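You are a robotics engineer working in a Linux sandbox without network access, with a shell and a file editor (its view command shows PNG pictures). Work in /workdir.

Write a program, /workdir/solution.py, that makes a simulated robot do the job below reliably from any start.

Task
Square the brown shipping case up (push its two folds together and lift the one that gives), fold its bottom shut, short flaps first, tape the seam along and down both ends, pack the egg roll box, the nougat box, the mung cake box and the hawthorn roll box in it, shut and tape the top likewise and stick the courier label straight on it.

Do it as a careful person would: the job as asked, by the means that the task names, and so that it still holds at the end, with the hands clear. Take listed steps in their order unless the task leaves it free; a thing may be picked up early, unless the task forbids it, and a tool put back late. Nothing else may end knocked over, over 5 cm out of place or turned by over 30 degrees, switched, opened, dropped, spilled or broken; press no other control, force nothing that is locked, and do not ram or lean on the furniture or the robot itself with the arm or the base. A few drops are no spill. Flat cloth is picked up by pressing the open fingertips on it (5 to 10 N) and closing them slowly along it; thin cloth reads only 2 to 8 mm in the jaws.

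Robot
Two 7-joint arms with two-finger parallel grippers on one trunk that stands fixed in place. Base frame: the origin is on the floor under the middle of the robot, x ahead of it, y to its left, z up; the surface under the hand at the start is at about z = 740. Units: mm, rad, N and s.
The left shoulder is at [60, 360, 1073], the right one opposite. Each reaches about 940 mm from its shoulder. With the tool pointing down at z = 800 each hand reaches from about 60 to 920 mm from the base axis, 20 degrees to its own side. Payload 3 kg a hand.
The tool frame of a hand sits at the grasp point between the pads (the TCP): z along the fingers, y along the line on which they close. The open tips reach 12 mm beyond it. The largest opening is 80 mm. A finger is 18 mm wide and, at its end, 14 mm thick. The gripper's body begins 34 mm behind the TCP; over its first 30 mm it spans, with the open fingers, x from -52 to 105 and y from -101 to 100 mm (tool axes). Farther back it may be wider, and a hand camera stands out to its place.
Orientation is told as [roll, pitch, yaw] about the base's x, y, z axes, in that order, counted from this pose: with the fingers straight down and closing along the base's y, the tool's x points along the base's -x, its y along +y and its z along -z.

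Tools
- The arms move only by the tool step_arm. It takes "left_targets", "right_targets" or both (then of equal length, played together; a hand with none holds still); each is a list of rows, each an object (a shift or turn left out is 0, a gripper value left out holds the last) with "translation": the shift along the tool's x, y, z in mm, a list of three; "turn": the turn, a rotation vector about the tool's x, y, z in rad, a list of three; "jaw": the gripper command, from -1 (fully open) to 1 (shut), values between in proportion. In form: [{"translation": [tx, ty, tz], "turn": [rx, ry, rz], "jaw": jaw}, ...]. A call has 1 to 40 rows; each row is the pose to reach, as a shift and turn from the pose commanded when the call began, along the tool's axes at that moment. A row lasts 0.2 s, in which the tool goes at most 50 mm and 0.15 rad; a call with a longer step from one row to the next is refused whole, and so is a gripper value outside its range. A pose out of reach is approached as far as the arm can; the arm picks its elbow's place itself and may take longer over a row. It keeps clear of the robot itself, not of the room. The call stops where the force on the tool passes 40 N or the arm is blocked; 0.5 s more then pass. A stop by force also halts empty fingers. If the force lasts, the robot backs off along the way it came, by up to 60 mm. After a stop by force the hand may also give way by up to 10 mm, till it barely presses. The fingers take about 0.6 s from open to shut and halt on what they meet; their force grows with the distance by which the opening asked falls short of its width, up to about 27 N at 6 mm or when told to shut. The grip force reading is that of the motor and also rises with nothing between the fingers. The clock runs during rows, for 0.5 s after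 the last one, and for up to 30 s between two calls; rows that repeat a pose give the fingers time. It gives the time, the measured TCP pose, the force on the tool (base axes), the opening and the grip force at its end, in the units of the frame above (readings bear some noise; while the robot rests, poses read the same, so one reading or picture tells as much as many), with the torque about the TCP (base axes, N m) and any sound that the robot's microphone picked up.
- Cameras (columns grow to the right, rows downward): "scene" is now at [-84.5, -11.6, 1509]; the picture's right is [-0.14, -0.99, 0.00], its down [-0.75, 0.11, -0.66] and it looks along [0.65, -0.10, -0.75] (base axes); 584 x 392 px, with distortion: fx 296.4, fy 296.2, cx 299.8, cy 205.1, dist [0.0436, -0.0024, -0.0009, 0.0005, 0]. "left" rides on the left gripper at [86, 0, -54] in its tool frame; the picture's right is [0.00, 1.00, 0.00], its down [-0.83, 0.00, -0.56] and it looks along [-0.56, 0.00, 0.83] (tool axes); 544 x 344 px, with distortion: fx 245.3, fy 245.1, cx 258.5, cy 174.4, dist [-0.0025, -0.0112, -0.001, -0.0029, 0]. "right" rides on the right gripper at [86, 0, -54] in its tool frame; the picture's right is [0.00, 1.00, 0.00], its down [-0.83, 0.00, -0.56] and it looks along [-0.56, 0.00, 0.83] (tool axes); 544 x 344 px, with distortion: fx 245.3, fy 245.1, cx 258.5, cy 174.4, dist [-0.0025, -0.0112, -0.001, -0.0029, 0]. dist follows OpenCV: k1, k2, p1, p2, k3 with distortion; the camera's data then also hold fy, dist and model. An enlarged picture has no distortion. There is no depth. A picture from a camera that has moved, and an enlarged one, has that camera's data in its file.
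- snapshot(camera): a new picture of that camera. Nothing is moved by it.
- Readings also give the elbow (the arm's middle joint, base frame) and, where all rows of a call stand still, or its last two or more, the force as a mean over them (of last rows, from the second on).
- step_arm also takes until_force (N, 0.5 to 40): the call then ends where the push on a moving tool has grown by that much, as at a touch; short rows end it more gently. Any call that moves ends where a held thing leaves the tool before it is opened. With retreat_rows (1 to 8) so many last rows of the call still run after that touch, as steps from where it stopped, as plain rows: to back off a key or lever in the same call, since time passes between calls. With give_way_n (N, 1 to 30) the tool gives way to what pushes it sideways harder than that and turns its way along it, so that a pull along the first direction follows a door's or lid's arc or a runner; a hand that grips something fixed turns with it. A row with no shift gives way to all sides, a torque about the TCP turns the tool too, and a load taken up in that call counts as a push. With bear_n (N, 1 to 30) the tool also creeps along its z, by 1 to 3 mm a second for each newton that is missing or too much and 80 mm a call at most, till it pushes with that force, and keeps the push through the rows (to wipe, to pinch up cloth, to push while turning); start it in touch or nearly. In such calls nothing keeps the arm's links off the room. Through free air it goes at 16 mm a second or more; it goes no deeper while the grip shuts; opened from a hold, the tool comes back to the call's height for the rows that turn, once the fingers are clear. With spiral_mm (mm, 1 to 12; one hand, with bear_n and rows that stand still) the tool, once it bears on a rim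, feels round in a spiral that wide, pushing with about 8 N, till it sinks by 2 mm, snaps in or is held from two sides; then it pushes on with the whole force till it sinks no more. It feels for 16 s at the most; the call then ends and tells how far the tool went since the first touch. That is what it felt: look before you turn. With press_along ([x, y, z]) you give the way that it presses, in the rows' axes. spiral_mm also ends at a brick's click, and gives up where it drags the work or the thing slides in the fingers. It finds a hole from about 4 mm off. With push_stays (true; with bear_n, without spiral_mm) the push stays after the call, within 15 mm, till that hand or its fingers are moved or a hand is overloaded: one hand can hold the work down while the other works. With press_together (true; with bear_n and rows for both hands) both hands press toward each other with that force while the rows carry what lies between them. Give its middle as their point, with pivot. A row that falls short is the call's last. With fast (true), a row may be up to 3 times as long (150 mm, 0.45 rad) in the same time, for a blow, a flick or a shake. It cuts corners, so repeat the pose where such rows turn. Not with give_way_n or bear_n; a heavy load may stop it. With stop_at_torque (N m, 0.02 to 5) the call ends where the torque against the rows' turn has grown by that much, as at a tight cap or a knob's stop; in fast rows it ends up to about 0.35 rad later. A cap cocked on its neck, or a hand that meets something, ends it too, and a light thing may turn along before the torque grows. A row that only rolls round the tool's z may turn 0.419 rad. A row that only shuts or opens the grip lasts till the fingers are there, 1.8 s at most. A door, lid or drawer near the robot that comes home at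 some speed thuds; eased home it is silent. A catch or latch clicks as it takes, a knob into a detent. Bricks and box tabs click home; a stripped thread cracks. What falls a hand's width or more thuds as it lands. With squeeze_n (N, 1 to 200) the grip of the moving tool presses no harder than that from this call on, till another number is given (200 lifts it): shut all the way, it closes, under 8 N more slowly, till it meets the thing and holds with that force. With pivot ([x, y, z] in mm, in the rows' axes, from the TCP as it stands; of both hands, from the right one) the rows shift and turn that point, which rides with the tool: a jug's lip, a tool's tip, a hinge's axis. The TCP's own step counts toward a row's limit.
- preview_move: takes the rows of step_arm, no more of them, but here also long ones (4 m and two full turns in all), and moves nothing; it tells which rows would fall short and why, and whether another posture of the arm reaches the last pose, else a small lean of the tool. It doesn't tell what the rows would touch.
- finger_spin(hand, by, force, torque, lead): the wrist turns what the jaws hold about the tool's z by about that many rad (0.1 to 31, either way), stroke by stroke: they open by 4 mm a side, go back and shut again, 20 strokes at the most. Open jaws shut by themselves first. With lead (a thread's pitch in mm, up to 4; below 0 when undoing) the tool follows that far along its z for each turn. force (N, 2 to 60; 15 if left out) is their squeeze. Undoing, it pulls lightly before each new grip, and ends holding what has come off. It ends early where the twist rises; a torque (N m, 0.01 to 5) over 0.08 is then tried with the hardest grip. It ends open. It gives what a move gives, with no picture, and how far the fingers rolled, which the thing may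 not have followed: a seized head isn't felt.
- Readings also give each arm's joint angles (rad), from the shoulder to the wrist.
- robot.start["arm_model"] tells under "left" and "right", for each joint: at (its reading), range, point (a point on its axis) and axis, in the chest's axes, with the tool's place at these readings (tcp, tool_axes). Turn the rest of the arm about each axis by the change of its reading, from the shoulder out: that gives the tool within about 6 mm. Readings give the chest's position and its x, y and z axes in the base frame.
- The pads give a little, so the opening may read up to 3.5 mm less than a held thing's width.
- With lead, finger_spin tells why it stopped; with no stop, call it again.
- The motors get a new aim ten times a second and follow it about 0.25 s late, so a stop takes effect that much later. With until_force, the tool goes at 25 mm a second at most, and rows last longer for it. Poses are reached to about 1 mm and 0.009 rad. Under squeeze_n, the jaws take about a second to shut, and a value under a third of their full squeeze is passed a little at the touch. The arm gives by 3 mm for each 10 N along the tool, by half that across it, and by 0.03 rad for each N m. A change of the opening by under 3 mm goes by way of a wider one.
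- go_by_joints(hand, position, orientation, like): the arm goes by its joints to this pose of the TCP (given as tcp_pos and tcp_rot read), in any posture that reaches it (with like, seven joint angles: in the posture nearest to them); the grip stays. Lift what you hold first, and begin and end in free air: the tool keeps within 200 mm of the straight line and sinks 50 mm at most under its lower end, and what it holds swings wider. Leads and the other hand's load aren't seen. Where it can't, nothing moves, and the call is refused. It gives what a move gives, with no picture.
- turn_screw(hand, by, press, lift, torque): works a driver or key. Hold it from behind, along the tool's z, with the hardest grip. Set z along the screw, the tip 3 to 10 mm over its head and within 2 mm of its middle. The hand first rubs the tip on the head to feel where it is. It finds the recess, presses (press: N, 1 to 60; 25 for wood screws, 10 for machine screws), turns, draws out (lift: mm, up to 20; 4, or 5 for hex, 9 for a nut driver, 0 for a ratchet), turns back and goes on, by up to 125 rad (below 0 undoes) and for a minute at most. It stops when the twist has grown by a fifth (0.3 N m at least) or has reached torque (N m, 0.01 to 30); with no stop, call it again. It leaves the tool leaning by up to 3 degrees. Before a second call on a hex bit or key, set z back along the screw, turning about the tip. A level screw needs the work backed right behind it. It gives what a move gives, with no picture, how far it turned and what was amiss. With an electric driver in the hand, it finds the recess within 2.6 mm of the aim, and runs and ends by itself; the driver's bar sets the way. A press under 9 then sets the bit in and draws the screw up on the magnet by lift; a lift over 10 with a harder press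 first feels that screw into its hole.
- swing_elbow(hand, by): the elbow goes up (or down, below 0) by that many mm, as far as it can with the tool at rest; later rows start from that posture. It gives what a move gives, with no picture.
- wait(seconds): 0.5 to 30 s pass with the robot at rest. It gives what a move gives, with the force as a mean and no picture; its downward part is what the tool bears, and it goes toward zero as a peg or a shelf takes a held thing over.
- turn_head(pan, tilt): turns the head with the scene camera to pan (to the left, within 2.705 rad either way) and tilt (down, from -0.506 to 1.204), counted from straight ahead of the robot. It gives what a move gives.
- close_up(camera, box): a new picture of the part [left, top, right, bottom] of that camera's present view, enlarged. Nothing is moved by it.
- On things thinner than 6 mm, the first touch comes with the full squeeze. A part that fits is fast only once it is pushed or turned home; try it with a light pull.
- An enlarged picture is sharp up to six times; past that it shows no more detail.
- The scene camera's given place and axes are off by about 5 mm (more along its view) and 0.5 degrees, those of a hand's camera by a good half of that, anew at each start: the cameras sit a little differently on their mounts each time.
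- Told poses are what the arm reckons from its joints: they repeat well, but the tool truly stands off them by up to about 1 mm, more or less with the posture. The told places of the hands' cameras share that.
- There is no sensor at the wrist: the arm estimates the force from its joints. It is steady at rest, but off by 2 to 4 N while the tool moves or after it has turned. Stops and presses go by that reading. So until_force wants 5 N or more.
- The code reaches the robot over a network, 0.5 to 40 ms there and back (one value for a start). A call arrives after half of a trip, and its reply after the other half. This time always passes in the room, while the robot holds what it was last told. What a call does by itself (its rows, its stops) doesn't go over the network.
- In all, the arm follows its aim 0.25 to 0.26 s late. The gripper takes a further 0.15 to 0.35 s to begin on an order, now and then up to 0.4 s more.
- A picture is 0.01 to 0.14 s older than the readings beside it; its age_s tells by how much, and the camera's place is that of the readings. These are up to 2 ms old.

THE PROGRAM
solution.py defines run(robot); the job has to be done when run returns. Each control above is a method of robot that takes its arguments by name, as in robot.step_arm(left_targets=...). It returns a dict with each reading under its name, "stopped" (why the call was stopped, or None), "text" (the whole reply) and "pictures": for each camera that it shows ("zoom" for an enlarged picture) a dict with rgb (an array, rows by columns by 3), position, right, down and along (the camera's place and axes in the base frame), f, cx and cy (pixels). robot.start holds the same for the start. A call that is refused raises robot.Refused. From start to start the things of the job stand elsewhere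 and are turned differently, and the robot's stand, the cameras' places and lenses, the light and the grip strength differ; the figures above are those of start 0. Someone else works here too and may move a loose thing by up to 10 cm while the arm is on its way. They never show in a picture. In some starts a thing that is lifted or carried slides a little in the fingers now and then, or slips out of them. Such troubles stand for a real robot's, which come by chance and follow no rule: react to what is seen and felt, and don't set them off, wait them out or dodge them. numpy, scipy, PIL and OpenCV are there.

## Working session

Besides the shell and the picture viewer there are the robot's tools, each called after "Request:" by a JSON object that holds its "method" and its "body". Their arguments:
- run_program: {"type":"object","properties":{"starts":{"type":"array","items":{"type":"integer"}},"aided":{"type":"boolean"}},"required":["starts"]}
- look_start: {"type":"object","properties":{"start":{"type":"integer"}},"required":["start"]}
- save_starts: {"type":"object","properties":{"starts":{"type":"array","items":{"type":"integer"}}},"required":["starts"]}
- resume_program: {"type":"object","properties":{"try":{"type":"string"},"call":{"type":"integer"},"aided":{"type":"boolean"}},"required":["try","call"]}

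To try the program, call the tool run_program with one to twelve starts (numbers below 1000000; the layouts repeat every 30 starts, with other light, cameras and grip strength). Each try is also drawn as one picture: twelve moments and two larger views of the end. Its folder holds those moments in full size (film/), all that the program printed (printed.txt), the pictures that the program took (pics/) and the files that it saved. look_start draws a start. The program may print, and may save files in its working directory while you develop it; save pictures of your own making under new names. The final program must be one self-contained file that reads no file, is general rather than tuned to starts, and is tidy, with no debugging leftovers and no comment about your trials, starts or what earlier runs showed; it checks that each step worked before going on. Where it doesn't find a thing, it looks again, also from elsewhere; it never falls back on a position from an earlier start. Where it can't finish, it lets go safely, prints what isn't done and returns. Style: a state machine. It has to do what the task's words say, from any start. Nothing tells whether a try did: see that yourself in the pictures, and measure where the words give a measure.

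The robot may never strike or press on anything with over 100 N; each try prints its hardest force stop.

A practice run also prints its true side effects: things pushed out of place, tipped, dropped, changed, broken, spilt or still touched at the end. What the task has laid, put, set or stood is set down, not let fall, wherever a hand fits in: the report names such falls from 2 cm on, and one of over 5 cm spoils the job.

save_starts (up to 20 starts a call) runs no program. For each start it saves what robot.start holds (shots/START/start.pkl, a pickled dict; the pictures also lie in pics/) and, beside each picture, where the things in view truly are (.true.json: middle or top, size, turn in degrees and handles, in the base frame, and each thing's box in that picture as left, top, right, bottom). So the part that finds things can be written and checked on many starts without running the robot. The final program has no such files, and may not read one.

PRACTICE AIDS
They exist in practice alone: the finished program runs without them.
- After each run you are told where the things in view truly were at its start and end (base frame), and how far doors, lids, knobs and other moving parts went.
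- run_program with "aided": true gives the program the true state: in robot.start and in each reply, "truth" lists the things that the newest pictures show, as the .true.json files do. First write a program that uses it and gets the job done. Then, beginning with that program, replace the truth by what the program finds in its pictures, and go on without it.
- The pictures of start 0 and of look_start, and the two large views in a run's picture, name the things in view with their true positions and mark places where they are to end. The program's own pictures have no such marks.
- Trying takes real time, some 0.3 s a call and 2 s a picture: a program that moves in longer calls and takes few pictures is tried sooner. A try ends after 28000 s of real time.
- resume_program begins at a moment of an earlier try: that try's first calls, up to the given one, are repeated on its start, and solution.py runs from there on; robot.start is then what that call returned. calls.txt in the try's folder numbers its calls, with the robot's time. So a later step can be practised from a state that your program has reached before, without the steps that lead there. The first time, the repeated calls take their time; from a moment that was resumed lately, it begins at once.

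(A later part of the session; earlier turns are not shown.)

Request:
{"method": "run_program", "body": {"starts": [20,21,22,23,24,25,26,27,28,29], "aided": false}}

```text
start 20: the program ran to its end; ended at 993 s after 474 calls; force stops 0; side effects: none; picture: runs/082_start20/film.png
truly, at the start (base frame, mm): brown shipping case middle [454.0, -58.0, 742.0], turned -75.0 degrees; egg roll box middle [367.0, 268.0, 767.0], turned 56.0 degrees; brown shipping case inside top [411.0, -70.0, 818.0], turned -75.0 degrees; nougat box middle [434.0, 218.0, 763.0], turned 51.0 degrees; mung cake box middle [438.0, 363.0, 765.0], turned 50.0 degrees; hawthorn roll box middle [505.0, 312.0, 766.0], turned 55.0 degrees; courier label middle [658.0, 15.0, 815.0], turned -110.0 degrees; brown shipping case back top flap middle [580.0, -179.0, 751.0], turned to 0.0 degrees (shut 90.0, open 0.0); brown shipping case back wall middle [494.0, -202.0, 751.0], turned to 178.0 degrees (shut 90.0, open 0.0); brown shipping case front top flap middle [540.0, -34.0, 742.0], turned to 0.0 degrees (shut 90.0, open 0.0); brown shipping case left top flap middle [527.0, -1.0, 748.0], turned to 0.0 degrees (shut 90.0, open 0.0); label feeder middle [694.0, 2.0, 777.0], turned -110.0 degrees; brown shipping case left wall middle [445.0, -24.0, 748.0], turned to 2.0 degrees (shut 90.0, open 0.0); brown shipping case back bottom flap middle [408.0, -226.0, 751.0], turned to 0.0 degrees (shut 90.0, open 0.0); brown shipping case front bottom flap middle [369.0, -81.0, 742.0], turned to 0.0 degrees (shut 90.0, open 0.0); brown shipping case left bottom flap middle [363.0, -46.0, 748.0], turned to 0.0 degrees (shut 90.0, open 0.0)
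truly, at the end (base frame, mm): brown shipping case middle [455.0, -147.0, 792.0], turned -91.0 degrees; courier label middle [414.0, -147.0, 845.0], turned -1.0 degrees; red tape gun middle [492.0, -421.0, 769.0], turned 18.0 degrees; green order tray middle [436.0, 290.0, 746.0], turned -37.0 degrees; brown shipping case right top flap middle [375.0, -222.0, 839.0], turned to 89.7 degrees (shut 90.0, open 0.0); brown shipping case right wall middle [376.0, -260.0, 792.0], turned to 87.5 degrees (shut 90.0, open 0.0); brown shipping case front top flap middle [417.0, -146.0, 843.0], turned to 90.0 degrees (shut 90.0, open 0.0); brown shipping case back top flap middle [340.0, -151.0, 843.0], turned to 89.8 degrees (shut 90.0, open 0.0); brown shipping case back wall middle [301.0, -150.0, 792.0], turned to 92.5 degrees (shut 90.0, open 0.0); shipping case leaflet middle [811.0, -368.0, 873.0], turned -94.0 degrees
truly, parts that move: brown shipping case back top flap turns from 90 (shut) to 0 (open) degrees: 0 at the start, -87.4 to 90.1 on the way, 89.8 at the end; brown shipping case back wall turns from 90 (shut) to 0 (open) degrees: 178 at the start, 45.8 to 178 on the way, 92.5 at the end; brown shipping case front top flap turns from 90 (shut) to 0 (open) degrees: 0 at the start, -86.3 to 90.4 on the way, 90 at the end; brown shipping case left top flap turns from 90 (shut) to 0 (open) degrees: 0 at the start, -59.6 to 102.6 on the way, 89.7 at the end; brown shipping case left wall turns from 90 (shut) to 0 (open) degrees: 2 at the start, 2 to 134.2 on the way, 87.5 at the end; brown shipping case back bottom flap turns from 90 (shut) to 0 (open) degrees: 0 at the start, -62.9 to 90.4 on the way, 90 at the end; brown shipping case front bottom flap turns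 from 90 (shut) to 0 (open) degrees: 0 at the start, -63.1 to 90.2 on the way, 90 at the end; brown shipping case left bottom flap turns from 90 (shut) to 0 (open) degrees: 0 at the start, 0 to 117.4 on the way, 89.7 at the end

start 21: the program ran to its end; ended at 1011 s after 493 calls; force stops 0; side effects: none; picture: runs/082_start21/film.png
truly, at the start (base frame, mm): brown shipping case middle [492.0, -144.0, 742.0], turned -82.0 degrees; egg roll box middle [502.0, 196.0, 767.0], turned -25.0 degrees; brown shipping case inside top [448.0, -151.0, 818.0], turned -82.0 degrees; nougat box middle [463.0, 122.0, 763.0], turned -30.0 degrees; mung cake box middle [606.0, 140.0, 765.0], turned -31.0 degrees; hawthorn roll box middle [567.0, 66.0, 766.0], turned -26.0 degrees; courier label middle [724.0, -107.0, 815.0], turned -90.0 degrees; brown shipping case back top flap middle [600.0, -280.0, 751.0], turned to 0.0 degrees (shut 90.0, open 0.0); green order tray middle [534.0, 131.0, 746.0], turned -118.0 degrees; brown shipping case back wall middle [512.0, -293.0, 751.0], turned to 178.0 degrees (shut 90.0, open 0.0); red tape gun middle [495.0, -481.0, 769.0], turned 7.0 degrees; brown shipping case front top flap middle [580.0, -132.0, 742.0], turned to 0.0 degrees (shut 90.0, open 0.0); brown shipping case back bottom flap middle [425.0, -305.0, 751.0], turned to 0.0 degrees (shut 90.0, open 0.0); shipping case leaflet middle [859.0, -453.0, 873.0], turned -85.0 degrees; brown shipping case left top flap middle [571.0, -98.0, 748.0], turned to 0.0 degrees (shut 90.0, open 0.0); label feeder middle [762.0, -107.0, 777.0], turned -90.0 degrees
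truly, at the end (base frame, mm): brown shipping case middle [454.0, -147.0, 792.0], turned -91.0 degrees; courier label middle [418.0, -144.0, 845.0], turned 0.0 degrees; red tape gun middle [491.0, -481.0, 769.0], turned 8.0 degrees; brown shipping case right top flap middle [375.0, -223.0, 839.0], turned to 89.7 degrees (shut 90.0, open 0.0); brown shipping case right wall middle [376.0, -261.0, 792.0], turned to 87.5 degrees (shut 90.0, open 0.0); green order tray middle [534.0, 131.0, 746.0], turned -118.0 degrees; brown shipping case front top flap middle [416.0, -147.0, 843.0], turned to 89.9 degrees (shut 90.0, open 0.0); brown shipping case back top flap middle [339.0, -152.0, 843.0], turned to 89.7 degrees (shut 90.0, open 0.0); brown shipping case back wall middle [300.0, -152.0, 792.0], turned to 92.5 degrees (shut 90.0, open 0.0)
truly, parts that move: brown shipping case back top flap turns from 90 (shut) to 0 (open) degrees: 0 at the start, -87.8 to 90 on the way, 89.7 at the end; brown shipping case back wall turns from 90 (shut) to 0 (open) degrees: 178 at the start, 45.5 to 178 on the way, 92.5 at the end; brown shipping case front top flap turns from 90 (shut) to 0 (open) degrees: 0 at the start, -87.3 to 90.4 on the way, 89.9 at the end; brown shipping case back bottom flap turns from 90 (shut) to 0 (open) degrees: 0 at the start, -63.8 to 90.4 on the way, 90 at the end; brown shipping case left top flap turns from 90 (shut) to 0 (open) degrees: 0 at the start, -58.6 to 102.6 on the way, 89.7 at the end; brown shipping case front bottom flap turns from 90 (shut) to 0 (open) degrees: 0 at the start, -63.9 to 90.3 on the way, 90 at the end; brown shipping case left bottom flap turns from 90 (shut) to 0 (open) degrees: 0 at the start, 0 to 118.8 on the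 way, 89.7 at the end; brown shipping case right bottom flap turns from 90 (shut) to 0 (open) degrees: -0 at the start, -0 to 116.3 on the way, 89.7 at the end

start 22: the program ran to its end; ended at 1183 s after 638 calls; force stops 0; side effects: none; picture: runs/082_start22/film.png
truly, at the start (base frame, mm): brown shipping case middle [565.0, -166.0, 742.0], turned -117.0 degrees; egg roll box middle [611.0, 85.0, 767.0], turned 91.0 degrees; brown shipping case inside top [526.0, -145.0, 818.0], turned -117.0 degrees; nougat box middle [695.0, 83.0, 763.0], turned 86.0 degrees; mung cake box middle [615.0, 203.0, 765.0], turned 85.0 degrees; hawthorn roll box middle [698.0, 201.0, 766.0], turned 90.0 degrees; courier label middle [792.0, -111.0, 815.0], turned -80.0 degrees; brown shipping case back bottom flap middle [418.0, -258.0, 751.0], turned to 0.0 degrees (shut 90.0, open 0.0); brown shipping case front bottom flap middle [487.0, -125.0, 742.0], turned to 0.0 degrees (shut 90.0, open 0.0); brown shipping case back wall middle [496.0, -299.0, 751.0], turned to 178.0 degrees (shut 90.0, open 0.0); brown shipping case left bottom flap middle [506.0, -95.0, 748.0], turned to 0.0 degrees (shut 90.0, open 0.0); brown shipping case left wall middle [582.0, -135.0, 748.0], turned to 2.0 degrees (shut 90.0, open 0.0); brown shipping case back top flap middle [575.0, -340.0, 751.0], turned to 0.0 degrees (shut 90.0, open 0.0); brown shipping case front top flap middle [644.0, -207.0, 742.0], turned to 0.0 degrees (shut 90.0, open 0.0); brown shipping case left top flap middle [657.0, -174.0, 748.0], turned to 0.0 degrees (shut 90.0, open 0.0); green order tray middle [655.0, 143.0, 746.0], turned -2.0 degrees
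truly, at the end (base frame, mm): brown shipping case middle [511.0, -149.0, 792.0], turned -92.0 degrees; courier label middle [472.0, -147.0, 845.0], turned -1.0 degrees; red tape gun middle [526.0, -534.0, 769.0], turned 8.0 degrees; brown shipping case right top flap middle [431.0, -224.0, 839.0], turned to 89.7 degrees (shut 90.0, open 0.0); brown shipping case right wall middle [431.0, -262.0, 792.0], turned to 87.5 degrees (shut 90.0, open 0.0); brown shipping case back top flap middle [395.0, -152.0, 843.0], turned to 89.7 degrees (shut 90.0, open 0.0); brown shipping case front top flap middle [473.0, -148.0, 843.0], turned to 89.9 degrees (shut 90.0, open 0.0); brown shipping case back wall middle [357.0, -151.0, 792.0], turned to 92.5 degrees (shut 90.0, open 0.0); green order tray middle [655.0, 143.0, 746.0], turned -2.0 degrees; brown shipping case back bottom flap middle [395.0, -152.0, 742.0], turned to 90.0 degrees (shut 90.0, open 0.0)
truly, parts that move: brown shipping case back bottom flap turns from 90 (shut) to 0 (open) degrees: 0 at the start, -62.9 to 90.4 on the way, 90 at the end; brown shipping case front bottom flap turns from 90 (shut) to 0 (open) degrees: 0 at the start, -62.8 to 90.3 on the way, 90 at the end; brown shipping case back wall turns from 90 (shut) to 0 (open) degrees: 178 at the start, 45.6 to 178 on the way, 92.5 at the end; brown shipping case left bottom flap turns from 90 (shut) to 0 (open) degrees: 0 at the start, 0 to 115 on the way, 89.7 at the end; brown shipping case left wall turns from 90 (shut) to 0 (open) degrees: 2 at the start, 2 to 134.4 on the way, 87.5 at the end; brown shipping case back top flap turns from 90 (shut) to 0 (open) degrees: 0 at the start, -88 to 90.3 on the way, 89.7 at the end; brown shipping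 case front top flap turns from 90 (shut) to 0 (open) degrees: 0 at the start, -87.4 to 90.4 on the way, 89.9 at the end; brown shipping case left top flap turns from 90 (shut) to 0 (open) degrees: 0 at the start, -64.7 to 102.6 on the way, 89.7 at the end
Setback while laying the tape gun aside: the gun's handle is not in the fingers.

start 23: the program ran to its end; ended at 998 s after 480 calls; force stops 0; side effects: none; picture: runs/082_start23/film.png
truly, at the start (base frame, mm): brown shipping case middle [535.0, -139.0, 742.0], turned -94.0 degrees; egg roll box middle [626.0, 189.0, 767.0], turned -102.0 degrees; brown shipping case inside top [490.0, -135.0, 818.0], turned -94.0 degrees; nougat box middle [545.0, 211.0, 763.0], turned -107.0 degrees; mung cake box middle [595.0, 75.0, 765.0], turned -108.0 degrees; hawthorn roll box middle [514.0, 97.0, 766.0], turned -103.0 degrees; courier label middle [689.0, -171.0, 815.0], turned -89.0 degrees; green order tray middle [570.0, 143.0, 746.0], turned 165.0 degrees; brown shipping case back top flap middle [613.0, -295.0, 751.0], turned to 0.0 degrees (shut 90.0, open 0.0); brown shipping case back wall middle [524.0, -288.0, 751.0], turned to 178.0 degrees (shut 90.0, open 0.0); brown shipping case back bottom flap middle [435.0, -282.0, 751.0], turned to 0.0 degrees (shut 90.0, open 0.0); label feeder middle [727.0, -170.0, 777.0], turned -89.0 degrees; brown shipping case front top flap middle [624.0, -145.0, 742.0], turned to 0.0 degrees (shut 90.0, open 0.0); brown shipping case left top flap middle [622.0, -110.0, 748.0], turned to 0.0 degrees (shut 90.0, open 0.0); brown shipping case left wall middle [537.0, -104.0, 748.0], turned to 2.0 degrees (shut 90.0, open 0.0); brown shipping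 case front bottom flap middle [446.0, -132.0, 742.0], turned to 0.0 degrees (shut 90.0, open 0.0)
truly, at the end (base frame, mm): brown shipping case middle [456.0, -147.0, 792.0], turned -90.0 degrees; courier label middle [417.0, -146.0, 845.0], turned 0.0 degrees; red tape gun middle [547.0, -601.0, 769.0], turned -9.0 degrees; brown shipping case right top flap middle [377.0, -224.0, 839.0], turned to 89.7 degrees (shut 90.0, open 0.0); brown shipping case right wall middle [378.0, -262.0, 792.0], turned to 87.5 degrees (shut 90.0, open 0.0); green order tray middle [570.0, 143.0, 746.0], turned 165.0 degrees; brown shipping case front top flap middle [418.0, -147.0, 843.0], turned to 90.0 degrees (shut 90.0, open 0.0); brown shipping case back top flap middle [341.0, -153.0, 843.0], turned to 89.8 degrees (shut 90.0, open 0.0); brown shipping case back wall middle [302.0, -153.0, 792.0], turned to 92.5 degrees (shut 90.0, open 0.0)
truly, parts that move: brown shipping case back top flap turns from 90 (shut) to 0 (open) degrees: 0 at the start, -87.4 to 90.3 on the way, 89.8 at the end; brown shipping case back wall turns from 90 (shut) to 0 (open) degrees: 178 at the start, 45.7 to 178 on the way, 92.5 at the end; brown shipping case back bottom flap turns from 90 (shut) to 0 (open) degrees: 0 at the start, -63.6 to 90.4 on the way, 90 at the end; brown shipping case front top flap turns from 90 (shut) to 0 (open) degrees: 0 at the start, -87.2 to 90.4 on the way, 90 at the end; brown shipping case left top flap turns from 90 (shut) to 0 (open) degrees: 0 at the start, -65.3 to 102.6 on the way, 89.7 at the end; brown shipping case left wall turns from 90 (shut) to 0 (open) degrees: 2 at the start, 2 to 134.3 on the way, 87.5 at the end; brown shipping case front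 bottom flap turns from 90 (shut) to 0 (open) degrees: 0 at the start, -63.5 to 90.2 on the way, 90 at the end; brown shipping case right bottom flap turns from 90 (shut) to 0 (open) degrees: -0 at the start, -0 to 117.3 on the way, 89.7 at the end

start 24: the program ran to its end; ended at 1037 s after 503 calls; force stops 0; side effects: none; picture: runs/082_start24/film.png
truly, at the start (base frame, mm): brown shipping case middle [499.0, -24.0, 742.0], turned -77.0 degrees; egg roll box middle [537.0, 199.0, 767.0], turned 85.0 degrees; brown shipping case inside top [456.0, -34.0, 818.0], turned -77.0 degrees; nougat box middle [620.0, 188.0, 763.0], turned 80.0 degrees; mung cake box middle [553.0, 316.0, 765.0], turned 79.0 degrees; hawthorn roll box middle [636.0, 305.0, 766.0], turned 84.0 degrees; courier label middle [794.0, -19.0, 815.0], turned -73.0 degrees; green order tray middle [587.0, 252.0, 746.0], turned -8.0 degrees; brown shipping case back top flap middle [619.0, -150.0, 751.0], turned to 0.0 degrees (shut 90.0, open 0.0); brown shipping case back wall middle [533.0, -170.0, 751.0], turned to 178.0 degrees (shut 90.0, open 0.0); brown shipping case left top flap middle [574.0, 29.0, 748.0], turned to 0.0 degrees (shut 90.0, open 0.0); brown shipping case front top flap middle [586.0, -4.0, 742.0], turned to 0.0 degrees (shut 90.0, open 0.0); label feeder middle [830.0, -8.0, 777.0], turned -73.0 degrees; brown shipping case left wall middle [492.0, 10.0, 748.0], turned to 2.0 degrees (shut 90.0, open 0.0); brown shipping case back bottom flap middle [446.0, -190.0, 751.0], turned to 0.0 degrees (shut 90.0, open 0.0); brown shipping case left bottom flap middle [409.0, -9.0, 748.0], turned to 0.0 degrees (shut 90.0, open 0.0)
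truly, at the end (base frame, mm): brown shipping case middle [516.0, -144.0, 792.0], turned -90.0 degrees; courier label middle [480.0, -143.0, 845.0], turned 0.0 degrees; red tape gun middle [577.0, -469.0, 769.0], turned 12.0 degrees; brown shipping case right top flap middle [438.0, -221.0, 839.0], turned to 89.7 degrees (shut 90.0, open 0.0); brown shipping case right wall middle [439.0, -259.0, 792.0], turned to 87.5 degrees (shut 90.0, open 0.0); green order tray middle [587.0, 252.0, 746.0], turned -8.0 degrees; brown shipping case back top flap middle [401.0, -151.0, 843.0], turned to 89.9 degrees (shut 90.0, open 0.0); brown shipping case front top flap middle [478.0, -144.0, 843.0], turned to 90.0 degrees (shut 90.0, open 0.0); brown shipping case back wall middle [362.0, -151.0, 792.0], turned to 92.5 degrees (shut 90.0, open 0.0)
truly, parts that move: brown shipping case back top flap turns from 90 (shut) to 0 (open) degrees: 0 at the start, -87.8 to 90.3 on the way, 89.9 at the end; brown shipping case back wall turns from 90 (shut) to 0 (open) degrees: 178 at the start, 45.8 to 178 on the way, 92.5 at the end; brown shipping case left top flap turns from 90 (shut) to 0 (open) degrees: 0 at the start, -63.8 to 102.6 on the way, 89.7 at the end; brown shipping case front top flap turns from 90 (shut) to 0 (open) degrees: 0 at the start, -87.5 to 90.4 on the way, 90 at the end; brown shipping case left wall turns from 90 (shut) to 0 (open) degrees: 2 at the start, 2 to 134.2 on the way, 87.5 at the end; brown shipping case back bottom flap turns from 90 (shut) to 0 (open) degrees: 0 at the start, -63.6 to 90.4 on the way, 90 at the end; brown shipping case left bottom flap turns from 90 (shut) to 0 (open) degrees: 0 at the start, 0 to 116.8 on the way, 89.7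 at the end; brown shipping case right bottom flap turns from 90 (shut) to 0 (open) degrees: -0 at the start, -0 to 116.9 on the way, 89.7 at the end
Setback while packing the boxes: a move was cut short (stopped in row 8 (left hand): the held thing left the tool; the commanded pose is now the measured one).

start 25: the program ran to its end; ended at 1007 s after 502 calls; force stops 0; side effects: none; picture: runs/082_start25/film.png
truly, at the start (base frame, mm): egg roll box middle [744.0, 82.0, 767.0], turned -172.0 degrees; brown shipping case inside top [434.0, -220.0, 818.0], turned -90.0 degrees; nougat box middle [737.0, 166.0, 763.0], turned -177.0 degrees; mung cake box middle [627.0, 72.0, 765.0], turned -178.0 degrees; hawthorn roll box middle [620.0, 156.0, 766.0], turned -173.0 degrees; courier label middle [694.0, -172.0, 815.0], turned -84.0 degrees; brown shipping case back wall middle [478.0, -370.0, 751.0], turned to 178.0 degrees (shut 90.0, open 0.0); brown shipping case back bottom flap middle [389.0, -370.0, 751.0], turned to 0.0 degrees (shut 90.0, open 0.0); brown shipping case back top flap middle [567.0, -370.0, 751.0], turned to 0.0 degrees (shut 90.0, open 0.0); brown shipping case front bottom flap middle [390.0, -220.0, 742.0], turned to 0.0 degrees (shut 90.0, open 0.0); brown shipping case left wall middle [478.0, -185.0, 748.0], turned to 2.0 degrees (shut 90.0, open 0.0); brown shipping case front top flap middle [567.0, -221.0, 742.0], turned to 0.0 degrees (shut 90.0, open 0.0); green order tray middle [682.0, 119.0, 746.0], turned 95.0 degrees; brown shipping case left bottom flap middle [394.0, -185.0, 748.0], turned to 0.0 degrees (shut 90.0, open 0.0); brown shipping case left top flap middle [563.0, -185.0, 748.0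], turned to 0.0 degrees (shut 90.0, open 0.0); red tape gun middle [530.0, -576.0, 769.0], turned -5.0 degrees
truly, at the end (base frame, mm): brown shipping case middle [466.0, -145.0, 792.0], turned -90.0 degrees; courier label middle [426.0, -145.0, 845.0], turned -1.0 degrees; red tape gun middle [534.0, -575.0, 769.0], turned -5.0 degrees; brown shipping case right top flap middle [387.0, -221.0, 839.0], turned to 89.7 degrees (shut 90.0, open 0.0); brown shipping case right wall middle [389.0, -259.0, 792.0], turned to 87.5 degrees (shut 90.0, open 0.0); brown shipping case front top flap middle [428.0, -145.0, 843.0], turned to 90.0 degrees (shut 90.0, open 0.0); brown shipping case back top flap middle [351.0, -151.0, 843.0], turned to 89.9 degrees (shut 90.0, open 0.0); brown shipping case back wall middle [312.0, -150.0, 792.0], turned to 92.5 degrees (shut 90.0, open 0.0)
truly, parts that move: brown shipping case back wall turns from 90 (shut) to 0 (open) degrees: 178 at the start, 45.6 to 178 on the way, 92.5 at the end; brown shipping case back bottom flap turns from 90 (shut) to 0 (open) degrees: 0 at the start, -64.2 to 90.4 on the way, 90 at the end; brown shipping case back top flap turns from 90 (shut) to 0 (open) degrees: 0 at the start, -87.4 to 90.2 on the way, 89.9 at the end; brown shipping case front bottom flap turns from 90 (shut) to 0 (open) degrees: 0 at the start, -62.9 to 90.3 on the way, 90 at the end; brown shipping case left wall turns from 90 (shut) to 0 (open) degrees: 2 at the start, 2 to 134.4 on the way, 87.5 at the end; brown shipping case front top flap turns from 90 (shut) to 0 (open) degrees: 0 at the start, -87.6 to 90.4 on the way, 90 at the end; brown shipping case left bottom flap turns from 90 (shut) to 0 (open) degrees: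 0 at the start, 0 to 116.9 on the way, 89.7 at the end; brown shipping case left top flap turns from 90 (shut) to 0 (open) degrees: 0 at the start, -57 to 102.6 on the way, 89.7 at the end

start 26: the program ran to its end; ended at 982 s after 470 calls; force stops 0; side effects: none; picture: runs/082_start26/film.png
truly, at the start (base frame, mm): brown shipping case middle [555.0, -45.0, 742.0], turned -136.0 degrees; egg roll box middle [723.0, 358.0, 767.0], turned -109.0 degrees; brown shipping case inside top [525.0, -13.0, 818.0], turned -136.0 degrees; nougat box middle [645.0, 389.0, 763.0], turned -114.0 degrees; mung cake box middle [679.0, 248.0, 765.0], turned -115.0 degrees; hawthorn roll box middle [601.0, 279.0, 766.0], turned -110.0 degrees; courier label middle [758.0, -16.0, 815.0], turned -86.0 degrees; brown shipping case back top flap middle [508.0, -213.0, 751.0], turned to 0.0 degrees (shut 90.0, open 0.0); brown shipping case front top flap middle [616.0, -109.0, 742.0], turned to 0.0 degrees (shut 90.0, open 0.0); brown shipping case left top flap middle [639.0, -82.0, 748.0], turned to 0.0 degrees (shut 90.0, open 0.0); green order tray middle [662.0, 318.0, 746.0], turned 158.0 degrees; brown shipping case back wall middle [447.0, -148.0, 751.0], turned to 178.0 degrees (shut 90.0, open 0.0); brown shipping case left wall middle [581.0, -21.0, 748.0], turned to 2.0 degrees (shut 90.0, open 0.0); red tape gun middle [559.0, -420.0, 769.0], turned 22.0 degrees; brown shipping case back bottom flap middle [385.0, -84.0, 751.0], turned to 0.0 degrees (shut 90.0, open 0.0); label feeder middle [796.0, -13.0, 777.0], turned -86.0 degrees
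truly, at the end (base frame, mm): brown shipping case middle [456.0, -146.0, 792.0], turned -90.0 degrees; courier label middle [416.0, -146.0, 845.0], turned 0.0 degrees; red tape gun middle [556.0, -421.0, 769.0], turned 22.0 degrees; brown shipping case right top flap middle [377.0, -222.0, 839.0], turned to 89.7 degrees (shut 90.0, open 0.0); brown shipping case right wall middle [378.0, -260.0, 792.0], turned to 87.5 degrees (shut 90.0, open 0.0); green order tray middle [662.0, 318.0, 746.0], turned 158.0 degrees; brown shipping case front top flap middle [417.0, -146.0, 843.0], turned to 90.0 degrees (shut 90.0, open 0.0); brown shipping case back top flap middle [340.0, -152.0, 843.0], turned to 89.8 degrees (shut 90.0, open 0.0); brown shipping case back wall middle [302.0, -152.0, 792.0], turned to 92.5 degrees (shut 90.0, open 0.0)
truly, parts that move: brown shipping case back top flap turns from 90 (shut) to 0 (open) degrees: 0 at the start, -87.4 to 90.3 on the way, 89.8 at the end; brown shipping case front top flap turns from 90 (shut) to 0 (open) degrees: 0 at the start, -87 to 90.4 on the way, 90 at the end; brown shipping case left top flap turns from 90 (shut) to 0 (open) degrees: 0 at the start, -61.2 to 102.6 on the way, 89.7 at the end; brown shipping case back wall turns from 90 (shut) to 0 (open) degrees: 178 at the start, 45.7 to 178 on the way, 92.5 at the end; brown shipping case left wall turns from 90 (shut) to 0 (open) degrees: 2 at the start, 2 to 134.3 on the way, 87.5 at the end; brown shipping case back bottom flap turns from 90 (shut) to 0 (open) degrees: 0 at the start, -63.8 to 90.4 on the way, 90 at the end; brown shipping case left bottom flap turns from 90 (shut) to 0 (open) degrees: 0 at the start, 0 to 117.6 on the way, 89.7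 at the end; brown shipping case front bottom flap turns from 90 (shut) to 0 (open) degrees: 0 at the start, -63.2 to 90.1 on the way, 90 at the end

start 27: the program ran to its end; ended at 977 s after 484 calls; force stops 0; side effects: none; picture: runs/082_start27/film.png
truly, at the start (base frame, mm): brown shipping case middle [498.0, -154.0, 742.0], turned -92.0 degrees; egg roll box middle [670.0, 58.0, 767.0], turned 132.0 degrees; brown shipping case inside top [454.0, -153.0, 818.0], turned -92.0 degrees; nougat box middle [735.0, 111.0, 763.0], turned 127.0 degrees; mung cake box middle [595.0, 149.0, 765.0], turned 126.0 degrees; hawthorn roll box middle [660.0, 203.0, 766.0], turned 131.0 degrees; courier label middle [665.0, -118.0, 815.0], turned -85.0 degrees; brown shipping case back wall middle [493.0, -304.0, 751.0], turned to 178.0 degrees (shut 90.0, open 0.0); brown shipping case back top flap middle [582.0, -307.0, 751.0], turned to 0.0 degrees (shut 90.0, open 0.0); green order tray middle [665.0, 130.0, 746.0], turned 39.0 degrees; brown shipping case back bottom flap middle [405.0, -301.0, 751.0], turned to 0.0 degrees (shut 90.0, open 0.0); brown shipping case front top flap middle [587.0, -157.0, 742.0], turned to 0.0 degrees (shut 90.0, open 0.0); brown shipping case left wall middle [499.0, -119.0, 748.0], turned to 2.0 degrees (shut 90.0, open 0.0); brown shipping case left top flap middle [584.0, -122.0, 748.0], turned to 0.0 degrees (shut 90.0, open 0.0); brown shipping case front bottom flap middle [409.0, -151.0, 742.0], turned to 0.0 degrees (shut 90.0, open 0.0); brown shipping case left bottom flap middle [415.0, -116.0, 748.0], turned to 0.0 degrees (shut 90.0, open 0.0)
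truly, at the end (base frame, mm): brown shipping case middle [455.0, -147.0, 792.0], turned -91.0 degrees; courier label middle [416.0, -146.0, 845.0], turned -1.0 degrees; red tape gun middle [439.0, -583.0, 769.0], turned 4.0 degrees; brown shipping case right top flap middle [375.0, -223.0, 839.0], turned to 89.7 degrees (shut 90.0, open 0.0); brown shipping case right wall middle [376.0, -261.0, 792.0], turned to 87.5 degrees (shut 90.0, open 0.0); brown shipping case front top flap middle [417.0, -147.0, 843.0], turned to 90.0 degrees (shut 90.0, open 0.0); brown shipping case back top flap middle [339.0, -152.0, 843.0], turned to 89.8 degrees (shut 90.0, open 0.0); shipping case leaflet middle [805.0, -452.0, 873.0], turned -106.0 degrees; brown shipping case back wall middle [301.0, -151.0, 792.0], turned to 92.5 degrees (shut 90.0, open 0.0); green order tray middle [665.0, 130.0, 746.0], turned 39.0 degrees
truly, parts that move: brown shipping case back wall turns from 90 (shut) to 0 (open) degrees: 178 at the start, 45.7 to 178 on the way, 92.5 at the end; brown shipping case back top flap turns from 90 (shut) to 0 (open) degrees: 0 at the start, -87 to 90.2 on the way, 89.8 at the end; brown shipping case back bottom flap turns from 90 (shut) to 0 (open) degrees: 0 at the start, -63.3 to 90.4 on the way, 90 at the end; brown shipping case front top flap turns from 90 (shut) to 0 (open) degrees: 0 at the start, -87.5 to 90.4 on the way, 90 at the end; brown shipping case left wall turns from 90 (shut) to 0 (open) degrees: 2 at the start, 2 to 134.3 on the way, 87.5 at the end; brown shipping case left top flap turns from 90 (shut) to 0 (open) degrees: 0 at the start, -66.3 to 102.7 on the way, 89.7 at the end; brown shipping case front bottom flap turns from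 90 (shut) to 0 (open) degrees: 0 at the start, -62.9 to 90.3 on the way, 90 at the end; brown shipping case left bottom flap turns from 90 (shut) to 0 (open) degrees: 0 at the start, 0 to 117.2 on the way, 89.7 at the end
Setback while laying the tape gun aside: the gun has slipped out of the fingers.

start 28: the program ran to its end; ended at 982 s after 492 calls; force stops 0; side effects: none; picture: runs/082_start28/film.png
truly, at the start (base frame, mm): brown shipping case middle [457.0, -74.0, 742.0], turned -93.0 degrees; egg roll box middle [525.0, 154.0, 767.0], turned 164.0 degrees; brown shipping case inside top [413.0, -72.0, 818.0], turned -93.0 degrees; nougat box middle [553.0, 233.0, 763.0], turned 159.0 degrees; mung cake box middle [414.0, 193.0, 765.0], turned 158.0 degrees; hawthorn roll box middle [442.0, 272.0, 766.0], turned 163.0 degrees; courier label middle [739.0, -62.0, 815.0], turned -77.0 degrees; brown shipping case back top flap middle [539.0, -228.0, 751.0], turned to 0.0 degrees (shut 90.0, open 0.0); brown shipping case back wall middle [450.0, -224.0, 751.0], turned to 178.0 degrees (shut 90.0, open 0.0); green order tray middle [483.0, 213.0, 746.0], turned 71.0 degrees; brown shipping case front top flap middle [546.0, -78.0, 742.0], turned to 0.0 degrees (shut 90.0, open 0.0); red tape gun middle [531.0, -465.0, 769.0], turned -12.0 degrees; brown shipping case back bottom flap middle [362.0, -220.0, 751.0], turned to 0.0 degrees (shut 90.0, open 0.0); brown shipping case left top flap middle [544.0, -43.0, 748.0], turned to 0.0 degrees (shut 90.0, open 0.0); brown shipping case left wall middle [459.0, -39.0, 748.0], turned to 2.0 degrees (shut 90.0, open 0.0); brown shipping case front bottom flap middle [368.0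, -70.0, 742.0], turned to 0.0 degrees (shut 90.0, open 0.0)
truly, at the end (base frame, mm): brown shipping case middle [456.0, -146.0, 792.0], turned -91.0 degrees; courier label middle [415.0, -146.0, 845.0], turned -1.0 degrees; red tape gun middle [534.0, -465.0, 769.0], turned -12.0 degrees; green order tray middle [483.0, 213.0, 746.0], turned 71.0 degrees; brown shipping case right top flap middle [376.0, -221.0, 839.0], turned to 89.7 degrees (shut 90.0, open 0.0); brown shipping case right wall middle [377.0, -260.0, 792.0], turned to 87.5 degrees (shut 90.0, open 0.0); brown shipping case front top flap middle [418.0, -145.0, 843.0], turned to 90.1 degrees (shut 90.0, open 0.0); brown shipping case back top flap middle [340.0, -150.0, 843.0], turned to 89.9 degrees (shut 90.0, open 0.0); brown shipping case back wall middle [302.0, -150.0, 792.0], turned to 92.5 degrees (shut 90.0, open 0.0)
truly, parts that move: brown shipping case back top flap turns from 90 (shut) to 0 (open) degrees: 0 at the start, -87.7 to 90.3 on the way, 89.9 at the end; brown shipping case back wall turns from 90 (shut) to 0 (open) degrees: 178 at the start, 45.5 to 178 on the way, 92.5 at the end; brown shipping case front top flap turns from 90 (shut) to 0 (open) degrees: 0 at the start, -87.5 to 90.4 on the way, 90.1 at the end; brown shipping case back bottom flap turns from 90 (shut) to 0 (open) degrees: 0 at the start, -63.6 to 90.4 on the way, 90 at the end; brown shipping case left top flap turns from 90 (shut) to 0 (open) degrees: 0 at the start, -58.7 to 102.6 on the way, 89.7 at the end; brown shipping case left wall turns from 90 (shut) to 0 (open) degrees: 2 at the start, 2 to 134.5 on the way, 87.5 at the end; brown shipping case front bottom flap turns from 90 (shut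) to 0 (open) degrees: 0 at the start, -63 to 90.3 on the way, 90 at the end; brown shipping case right top flap turns from 90 (shut) to 0 (open) degrees: -0 at the start, -65.6 to 106.8 on the way, 89.7 at the end
Setback while laying the tape gun aside: a move was cut short (stopped in row 8 (right hand): the held thing left the tool; the commanded pose is now the measured one).

start 29: the program ran to its end; ended at 1073 s after 555 calls; force stops 0; side effects: none; picture: runs/082_start29/film.png
truly, at the start (base frame, mm): brown shipping case middle [616.0, -218.0, 742.0], turned -70.0 degrees; egg roll box middle [654.0, 206.0, 767.0], turned -108.0 degrees; brown shipping case inside top [574.0, -234.0, 818.0], turned -70.0 degrees; nougat box middle [576.0, 236.0, 763.0], turned -113.0 degrees; mung cake box middle [612.0, 95.0, 765.0], turned -114.0 degrees; hawthorn roll box middle [534.0, 126.0, 766.0], turned -109.0 degrees; courier label middle [874.0, -131.0, 815.0], turned -117.0 degrees; brown shipping case back bottom flap middle [584.0, -390.0, 751.0], turned to 0.0 degrees (shut 90.0, open 0.0); green order tray middle [594.0, 166.0, 746.0], turned 159.0 degrees; brown shipping case back wall middle [667.0, -359.0, 751.0], turned to 178.0 degrees (shut 90.0, open 0.0); brown shipping case front bottom flap middle [533.0, -249.0, 742.0], turned to 0.0 degrees (shut 90.0, open 0.0); brown shipping case left bottom flap middle [524.0, -215.0, 748.0], turned to 0.0 degrees (shut 90.0, open 0.0); brown shipping case left wall middle [604.0, -185.0, 748.0], turned to 2.0 degrees (shut 90.0, open 0.0); brown shipping case back top flap middle [751.0, -329.0, 751.0], turned to 0.0 degrees (shut 90.0, open 0.0); brown shipping case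 front top flap middle [700.0, -188.0, 742.0], turned to 0.0 degrees (shut 90.0, open 0.0); brown shipping case left top flap middle [684.0, -156.0, 748.0], turned to 0.0 degrees (shut 90.0, open 0.0)
truly, at the end (base frame, mm): brown shipping case middle [548.0, -147.0, 792.0], turned -90.0 degrees; courier label middle [874.0, -131.0, 815.0], turned -117.0 degrees; brown shipping case right top flap middle [470.0, -223.0, 839.0], turned to 89.7 degrees (shut 90.0, open 0.0); brown shipping case right wall middle [471.0, -261.0, 792.0], turned to 87.5 degrees (shut 90.0, open 0.0); red tape gun middle [646.0, -584.0, 769.0], turned -9.0 degrees; brown shipping case back top flap middle [433.0, -152.0, 843.0], turned to 89.9 degrees (shut 90.0, open 0.0); green order tray middle [594.0, 166.0, 746.0], turned 159.0 degrees; brown shipping case front top flap middle [510.0, -146.0, 843.0], turned to 89.9 degrees (shut 90.0, open 0.0); brown shipping case back wall middle [395.0, -152.0, 792.0], turned to 92.5 degrees (shut 90.0, open 0.0)
truly, parts that move: brown shipping case back bottom flap turns from 90 (shut) to 0 (open) degrees: 0 at the start, -63.9 to 90.4 on the way, 90 at the end; brown shipping case back wall turns from 90 (shut) to 0 (open) degrees: 178 at the start, 45.5 to 178 on the way, 92.5 at the end; brown shipping case front bottom flap turns from 90 (shut) to 0 (open) degrees: 0 at the start, -63.6 to 90.3 on the way, 90 at the end; brown shipping case left bottom flap turns from 90 (shut) to 0 (open) degrees: 0 at the start, 0 to 117.8 on the way, 89.7 at the end; brown shipping case left wall turns from 90 (shut) to 0 (open) degrees: 2 at the start, 2 to 134.5 on the way, 87.5 at the end; brown shipping case back top flap turns from 90 (shut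) to 0 (open) degrees: 0 at the start, -88.2 to 90.2 on the way, 89.9 at the end; brown shipping case front top flap turns from 90 (shut) to 0 (open) degrees: 0 at the start, -87.2 to 90.4 on the way, 89.9 at the end; brown shipping case left top flap turns from 90 (shut) to 0 (open) degrees: 0 at the start, -62 to 102.6 on the way, 89.7 at the end
Setback while sticking the label on: a move was cut short (out of reach).
Setback while sticking the label on: a move was cut short (out of reach).
Setback while sticking the label on: a move was cut short (out of reach).
Setback while sticking the label on: a move was cut short (out of reach).
Setback while sticking the label on: a move was cut short (out of reach).
Setback while sticking the label on: a move was cut short (out of reach).
Not done: sticking the label on.
```

```bash
cd /workdir; ls runs/082_start29 runs/082_start29/film; ls runs/082_start29/pics | wc -l; tail -95 runs/082_start29/calls.txt | cut -c1-220 | head -60
```

```text
runs/082_start29:
calls.txt
film
film.png
pics
printed.txt
solution.py

runs/082_start29/film:
00_0s.png
01_30s.png
02_71s.png
03_108s.png
04_162s.png
05_232s.png
06_367s.png
07_519s.png
08_675s.png
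09_802s.png
10_943s.png
11_1073s.png
254
461 944.5 s go_by_joints
462 944.5 s close_up
463 945.0 s close_up
464 947.2 s step_arm
465 947.2 s snapshot
466 949.5 s step_arm
467 950.3 s go_by_joints
468 953.0 s step_arm
469 953.0 s snapshot
470 956.1 s step_arm
471 956.9 s go_by_joints
472 957.0 s close_up
473 957.1 s close_up
474 960.9 s step_arm
475 961.8 s step_arm
476 966.1 s step_arm
477 967.9 s go_by_joints
478 968.8 s step_arm
479 969.5 s go_by_joints
480 969.5 s close_up
481 969.9 s close_up
482 972.9 s step_arm
483 972.9 s snapshot
484 975.4 s step_arm
485 976.2 s go_by_joints
486 979.0 s step_arm
487 979.0 s snapshot
488 982.7 s step_arm
489 983.4 s go_by_joints
490 983.5 s close_up
491 983.7 s close_up
492 988.2 s step_arm
493 989.2 s step_arm
494 992.9 s step_arm
495 993.9 s go_by_joints
496 994.9 s step_arm
497 995.6 s go_by_joints
498 995.6 s close_up
499 995.9 s close_up
500 998.2 s step_arm
501 998.2 s snapshot
502 1001.3 s step_arm
503 1002.8 s go_by_joints
504 1005.6 s step_arm
505 1005.6 s snapshot
506 1008.5 s step_arm
507 1009.3 s go_by_joints
508 1009.4 s close_up
509 1009.5 s close_up
510 1013.5 s step_arm
511 1014.4 s step_arm
512 1018.3 s step_arm
513 1019.3 s go_by_joints
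514 1020.2 s step_arm
515 1021.0 s go_by_joints
516 1021.0 s close_up
517 1021.3 s close_up
518 1024.3 s step_arm
519 1024.3 s snapshot
520 1027.5 s step_arm
```

View /workdir/runs/082_start29/film.png

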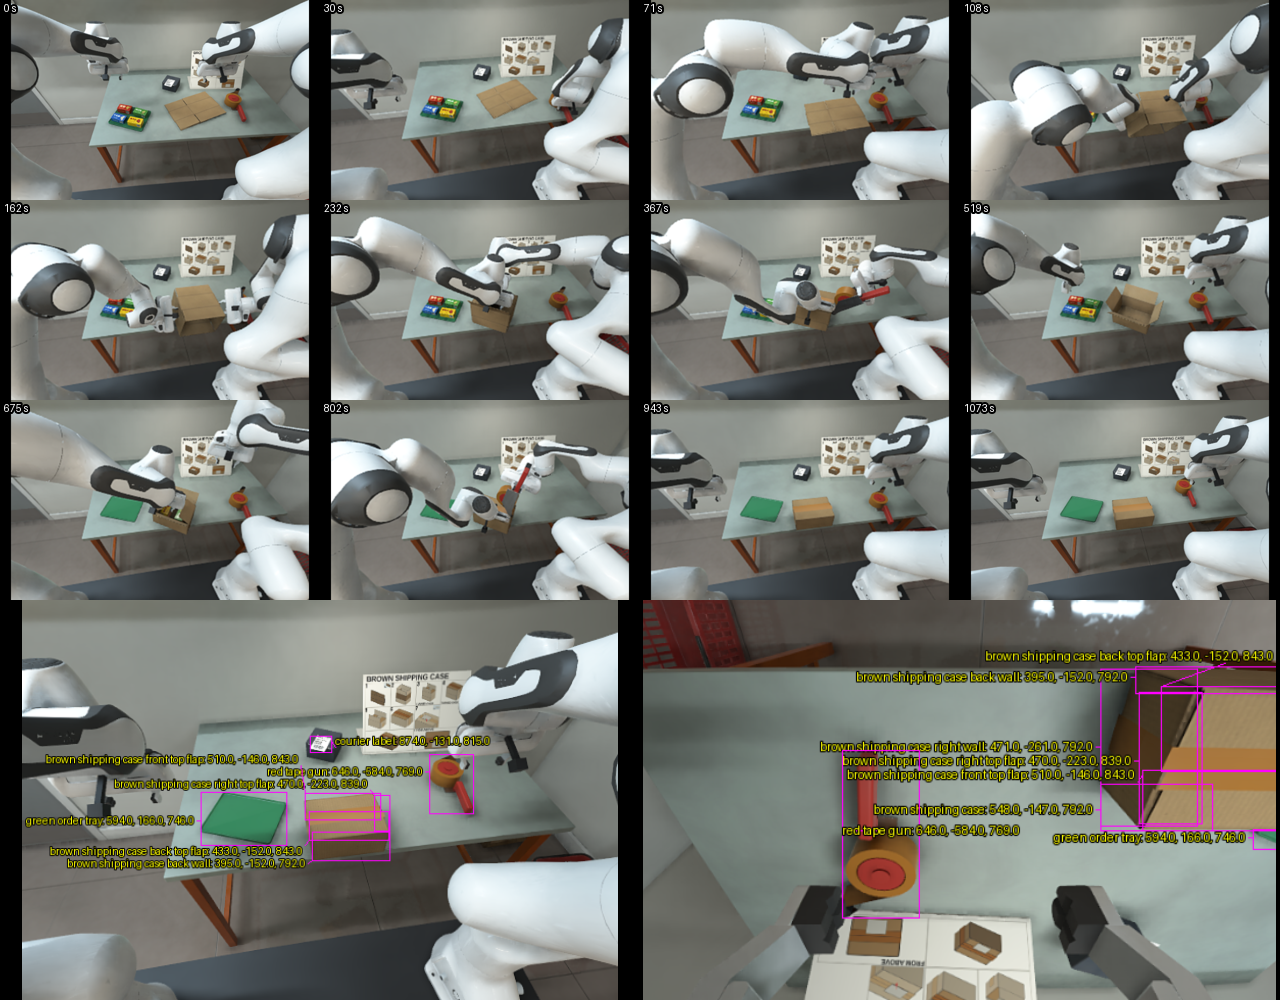

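```bash
cd /workdir && cat dev/mont.py; ls runs/082_start22/pics | head -70 | tr '\n' ' '; head -150 runs/082_start22/calls.txt | tr '\n' ';' | sed 's/ s / /g' | cut -c1-4000
```

```text
#!/usr/bin/env python3
"""mont.py out.png cols scale files..."""
import sys
from PIL import Image, ImageDraw
out,cols,scale=sys.argv[1],int(sys.argv[2]),float(sys.argv[3]); fs=sys.argv[4:]
ims=[Image.open(f).convert('RGB') for f in fs]
ims=[i.resize((int(i.width*scale),int(i.height*scale)),Image.LANCZOS) for i in ims]
W=max(i.width for i in ims);H=max(i.height for i in ims)
rows=(len(ims)+cols-1)//cols
M=Image.new('RGB',(W*cols,H*rows))
for k,(i,f) in enumerate(zip(ims,fs)):
    ImageDraw.Draw(i).text((3,3),f.split('/')[-1],fill=(255,255,0))
    M.paste(i,((k%cols)*W,(k//cols)*H))
M.save(out)
000_left.json 000_left.png 000_right.json 000_right.png 000_scene.json 000_scene.png 006_scene.json 006_scene.png 007_zoom.json 007_zoom.png 008_zoom.json 008_zoom.png 009_zoom.json 009_zoom.png 010_zoom.json 010_zoom.png 011_zoom.json 011_zoom.png 012_zoom.json 012_zoom.png 013_zoom.json 013_zoom.png 014_zoom.json 014_zoom.png 018_right.json 018_right.png 020_right.json 020_right.png 025_right.json 025_right.png 027_right.json 027_right.png 034_zoom.json 034_zoom.png 037_right.json 037_right.png 040_right.json 040_right.png 045_right.json 045_right.png 047_right.json 047_right.png 053_zoom.json 053_zoom.png 057_right.json 057_right.png 059_right.json 059_right.png 064_right.json 064_right.png 066_right.json 066_right.png 073_zoom.json 073_zoom.png 076_right.json 076_right.png 078_right.json 078_right.png 083_right.json 083_right.png 086_right.json 086_right.png 092_zoom.json 092_zoom.png 095_right.json 095_right.png 098_right.json 098_right.png 103_right.json 103_right.png 1 1.1 turn_head;2 3.2 step_arm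;3 4.1 go_by_joints;4 5.4 go_by_joints;5 5.4 snapshot;6 5.4 close_up;7 5.5 close_up;8 5.7 close_up;9 6.0 close_up;10 6.5 close_up;11 7.0 close_up;12 7.5 close_up;13 8.5 close_up;14 11.2 step_arm;15 13.1 step_arm;16 13.1 snapshot;17 14.2 step_arm;18 14.2 snapshot;19 15.1 step_arm;20 17.6 step_arm;21 20.1 step_arm;22 20.2 snapshot;23 21.5 step_arm;24 21.5 snapshot;25 23.1 step_arm;26 25.6 step_arm;27 28.7 step_arm;28 29.5 go_by_joints;29 29.5 close_up;30 31.7 step_arm;31 33.6 step_arm;32 33.6 snapshot;33 34.7 step_arm;34 34.7 snapshot;35 35.5 step_arm;36 38.1 step_arm;37 40.8 step_arm;38 40.8 snapshot;39 42.2 step_arm;40 42.2 snapshot;41 43.8 step_arm;42 46.1 step_arm;43 48.4 step_arm;44 49.2 go_by_joints;45 49.2 close_up;46 51.4 step_arm;47 52.5 step_arm;48 52.5 snapshot;49 53.7 step_arm;50 53.8 snapshot;51 54.7 step_arm;52 57.3 step_arm;53 60.0 step_arm;54 60.0 snapshot;55 61.4 step_arm;56 61.4 snapshot;57 63.3 step_arm;58 65.8 step_arm;59 68.2 step_arm;60 69.0 go_by_joints;61 69.0 close_up;62 71.6 step_arm;63 72.7 step_arm;64 72.7 snapshot;65 74.0 step_arm;66 74.0 snapshot;67 74.9 step_arm;68 77.4 step_arm;69 79.7 step_arm;70 79.8 snapshot;71 81.1 step_arm;72 81.1 snapshot;73 82.7 step_arm;74 85.2 step_arm;75 87.6 step_arm;76 88.3 go_by_joints;77 88.3 close_up;78 90.5 step_arm;79 91.6 step_arm;80 91.7 snapshot;81 92.7 step_arm;82 92.7 snapshot;83 93.6 step_arm;84 96.1 step_arm;85 98.7 step_arm;86 98.7 snapshot;87 100.0 step_arm;88 100.0 snapshot;89 101.6 step_arm;90 104.1 step_arm;91 107.2 step_arm;92 108.7 go_by_joints;93 108.8 close_up;94 111.1 step_arm;95 112.2 step_arm;96 112.2 snapshot;97 113.2 step_arm;98 113.3 snapshot;99 114.1 step_arm;100 116.7 step_arm;101 119.2 step_arm;102 119.2 snapshot;103 120.8 step_arm;104 120.8 snapshot;105 122.3 step_arm;106 124.6 step_arm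;107 127.2 step_arm;108 128.0 go_by_joints;109 128.9 step_arm;110 129.7 go_by_joints;111 130.6 step_arm;112 131.3 go_by_joints;113 131.3 close_up;114 132.2 close_up;115 134.4 step_arm;116 135.5 step_arm;117 135.5 snapshot;118 136.6 step_arm;119 136.6 snapshot;120 137.5 step_arm;121 140.0 step_arm;122 142.6 step_arm;123 142.6 snapshot;124 143.9 step_arm;125 144.0 snapshot;126 145.5 step_arm;127 147.8 step_arm;128 150.4 step_arm;129 151.1 go_by_joints;130 151.2 close_up;131 153.7 step_arm;132 154.8 step_arm;133 154.8 snapshot;134 155.9 step_arm;135 155.9 snapshot;136 156.8 step_arm;137 159.3 step_arm;138 162.2 step_arm;139 162.2 snapshot;140 163.7 step_arm;141 163.7 snapshot;142 165.3 step_arm;143 167.6 step_arm;144 170.4 step_arm;145 171.2 go_by_joints;146 171.2 close_up;147 173.5 step_arm;148 174.6 step_arm;149 174.6 snapshot;150 175.7 step_arm;
```

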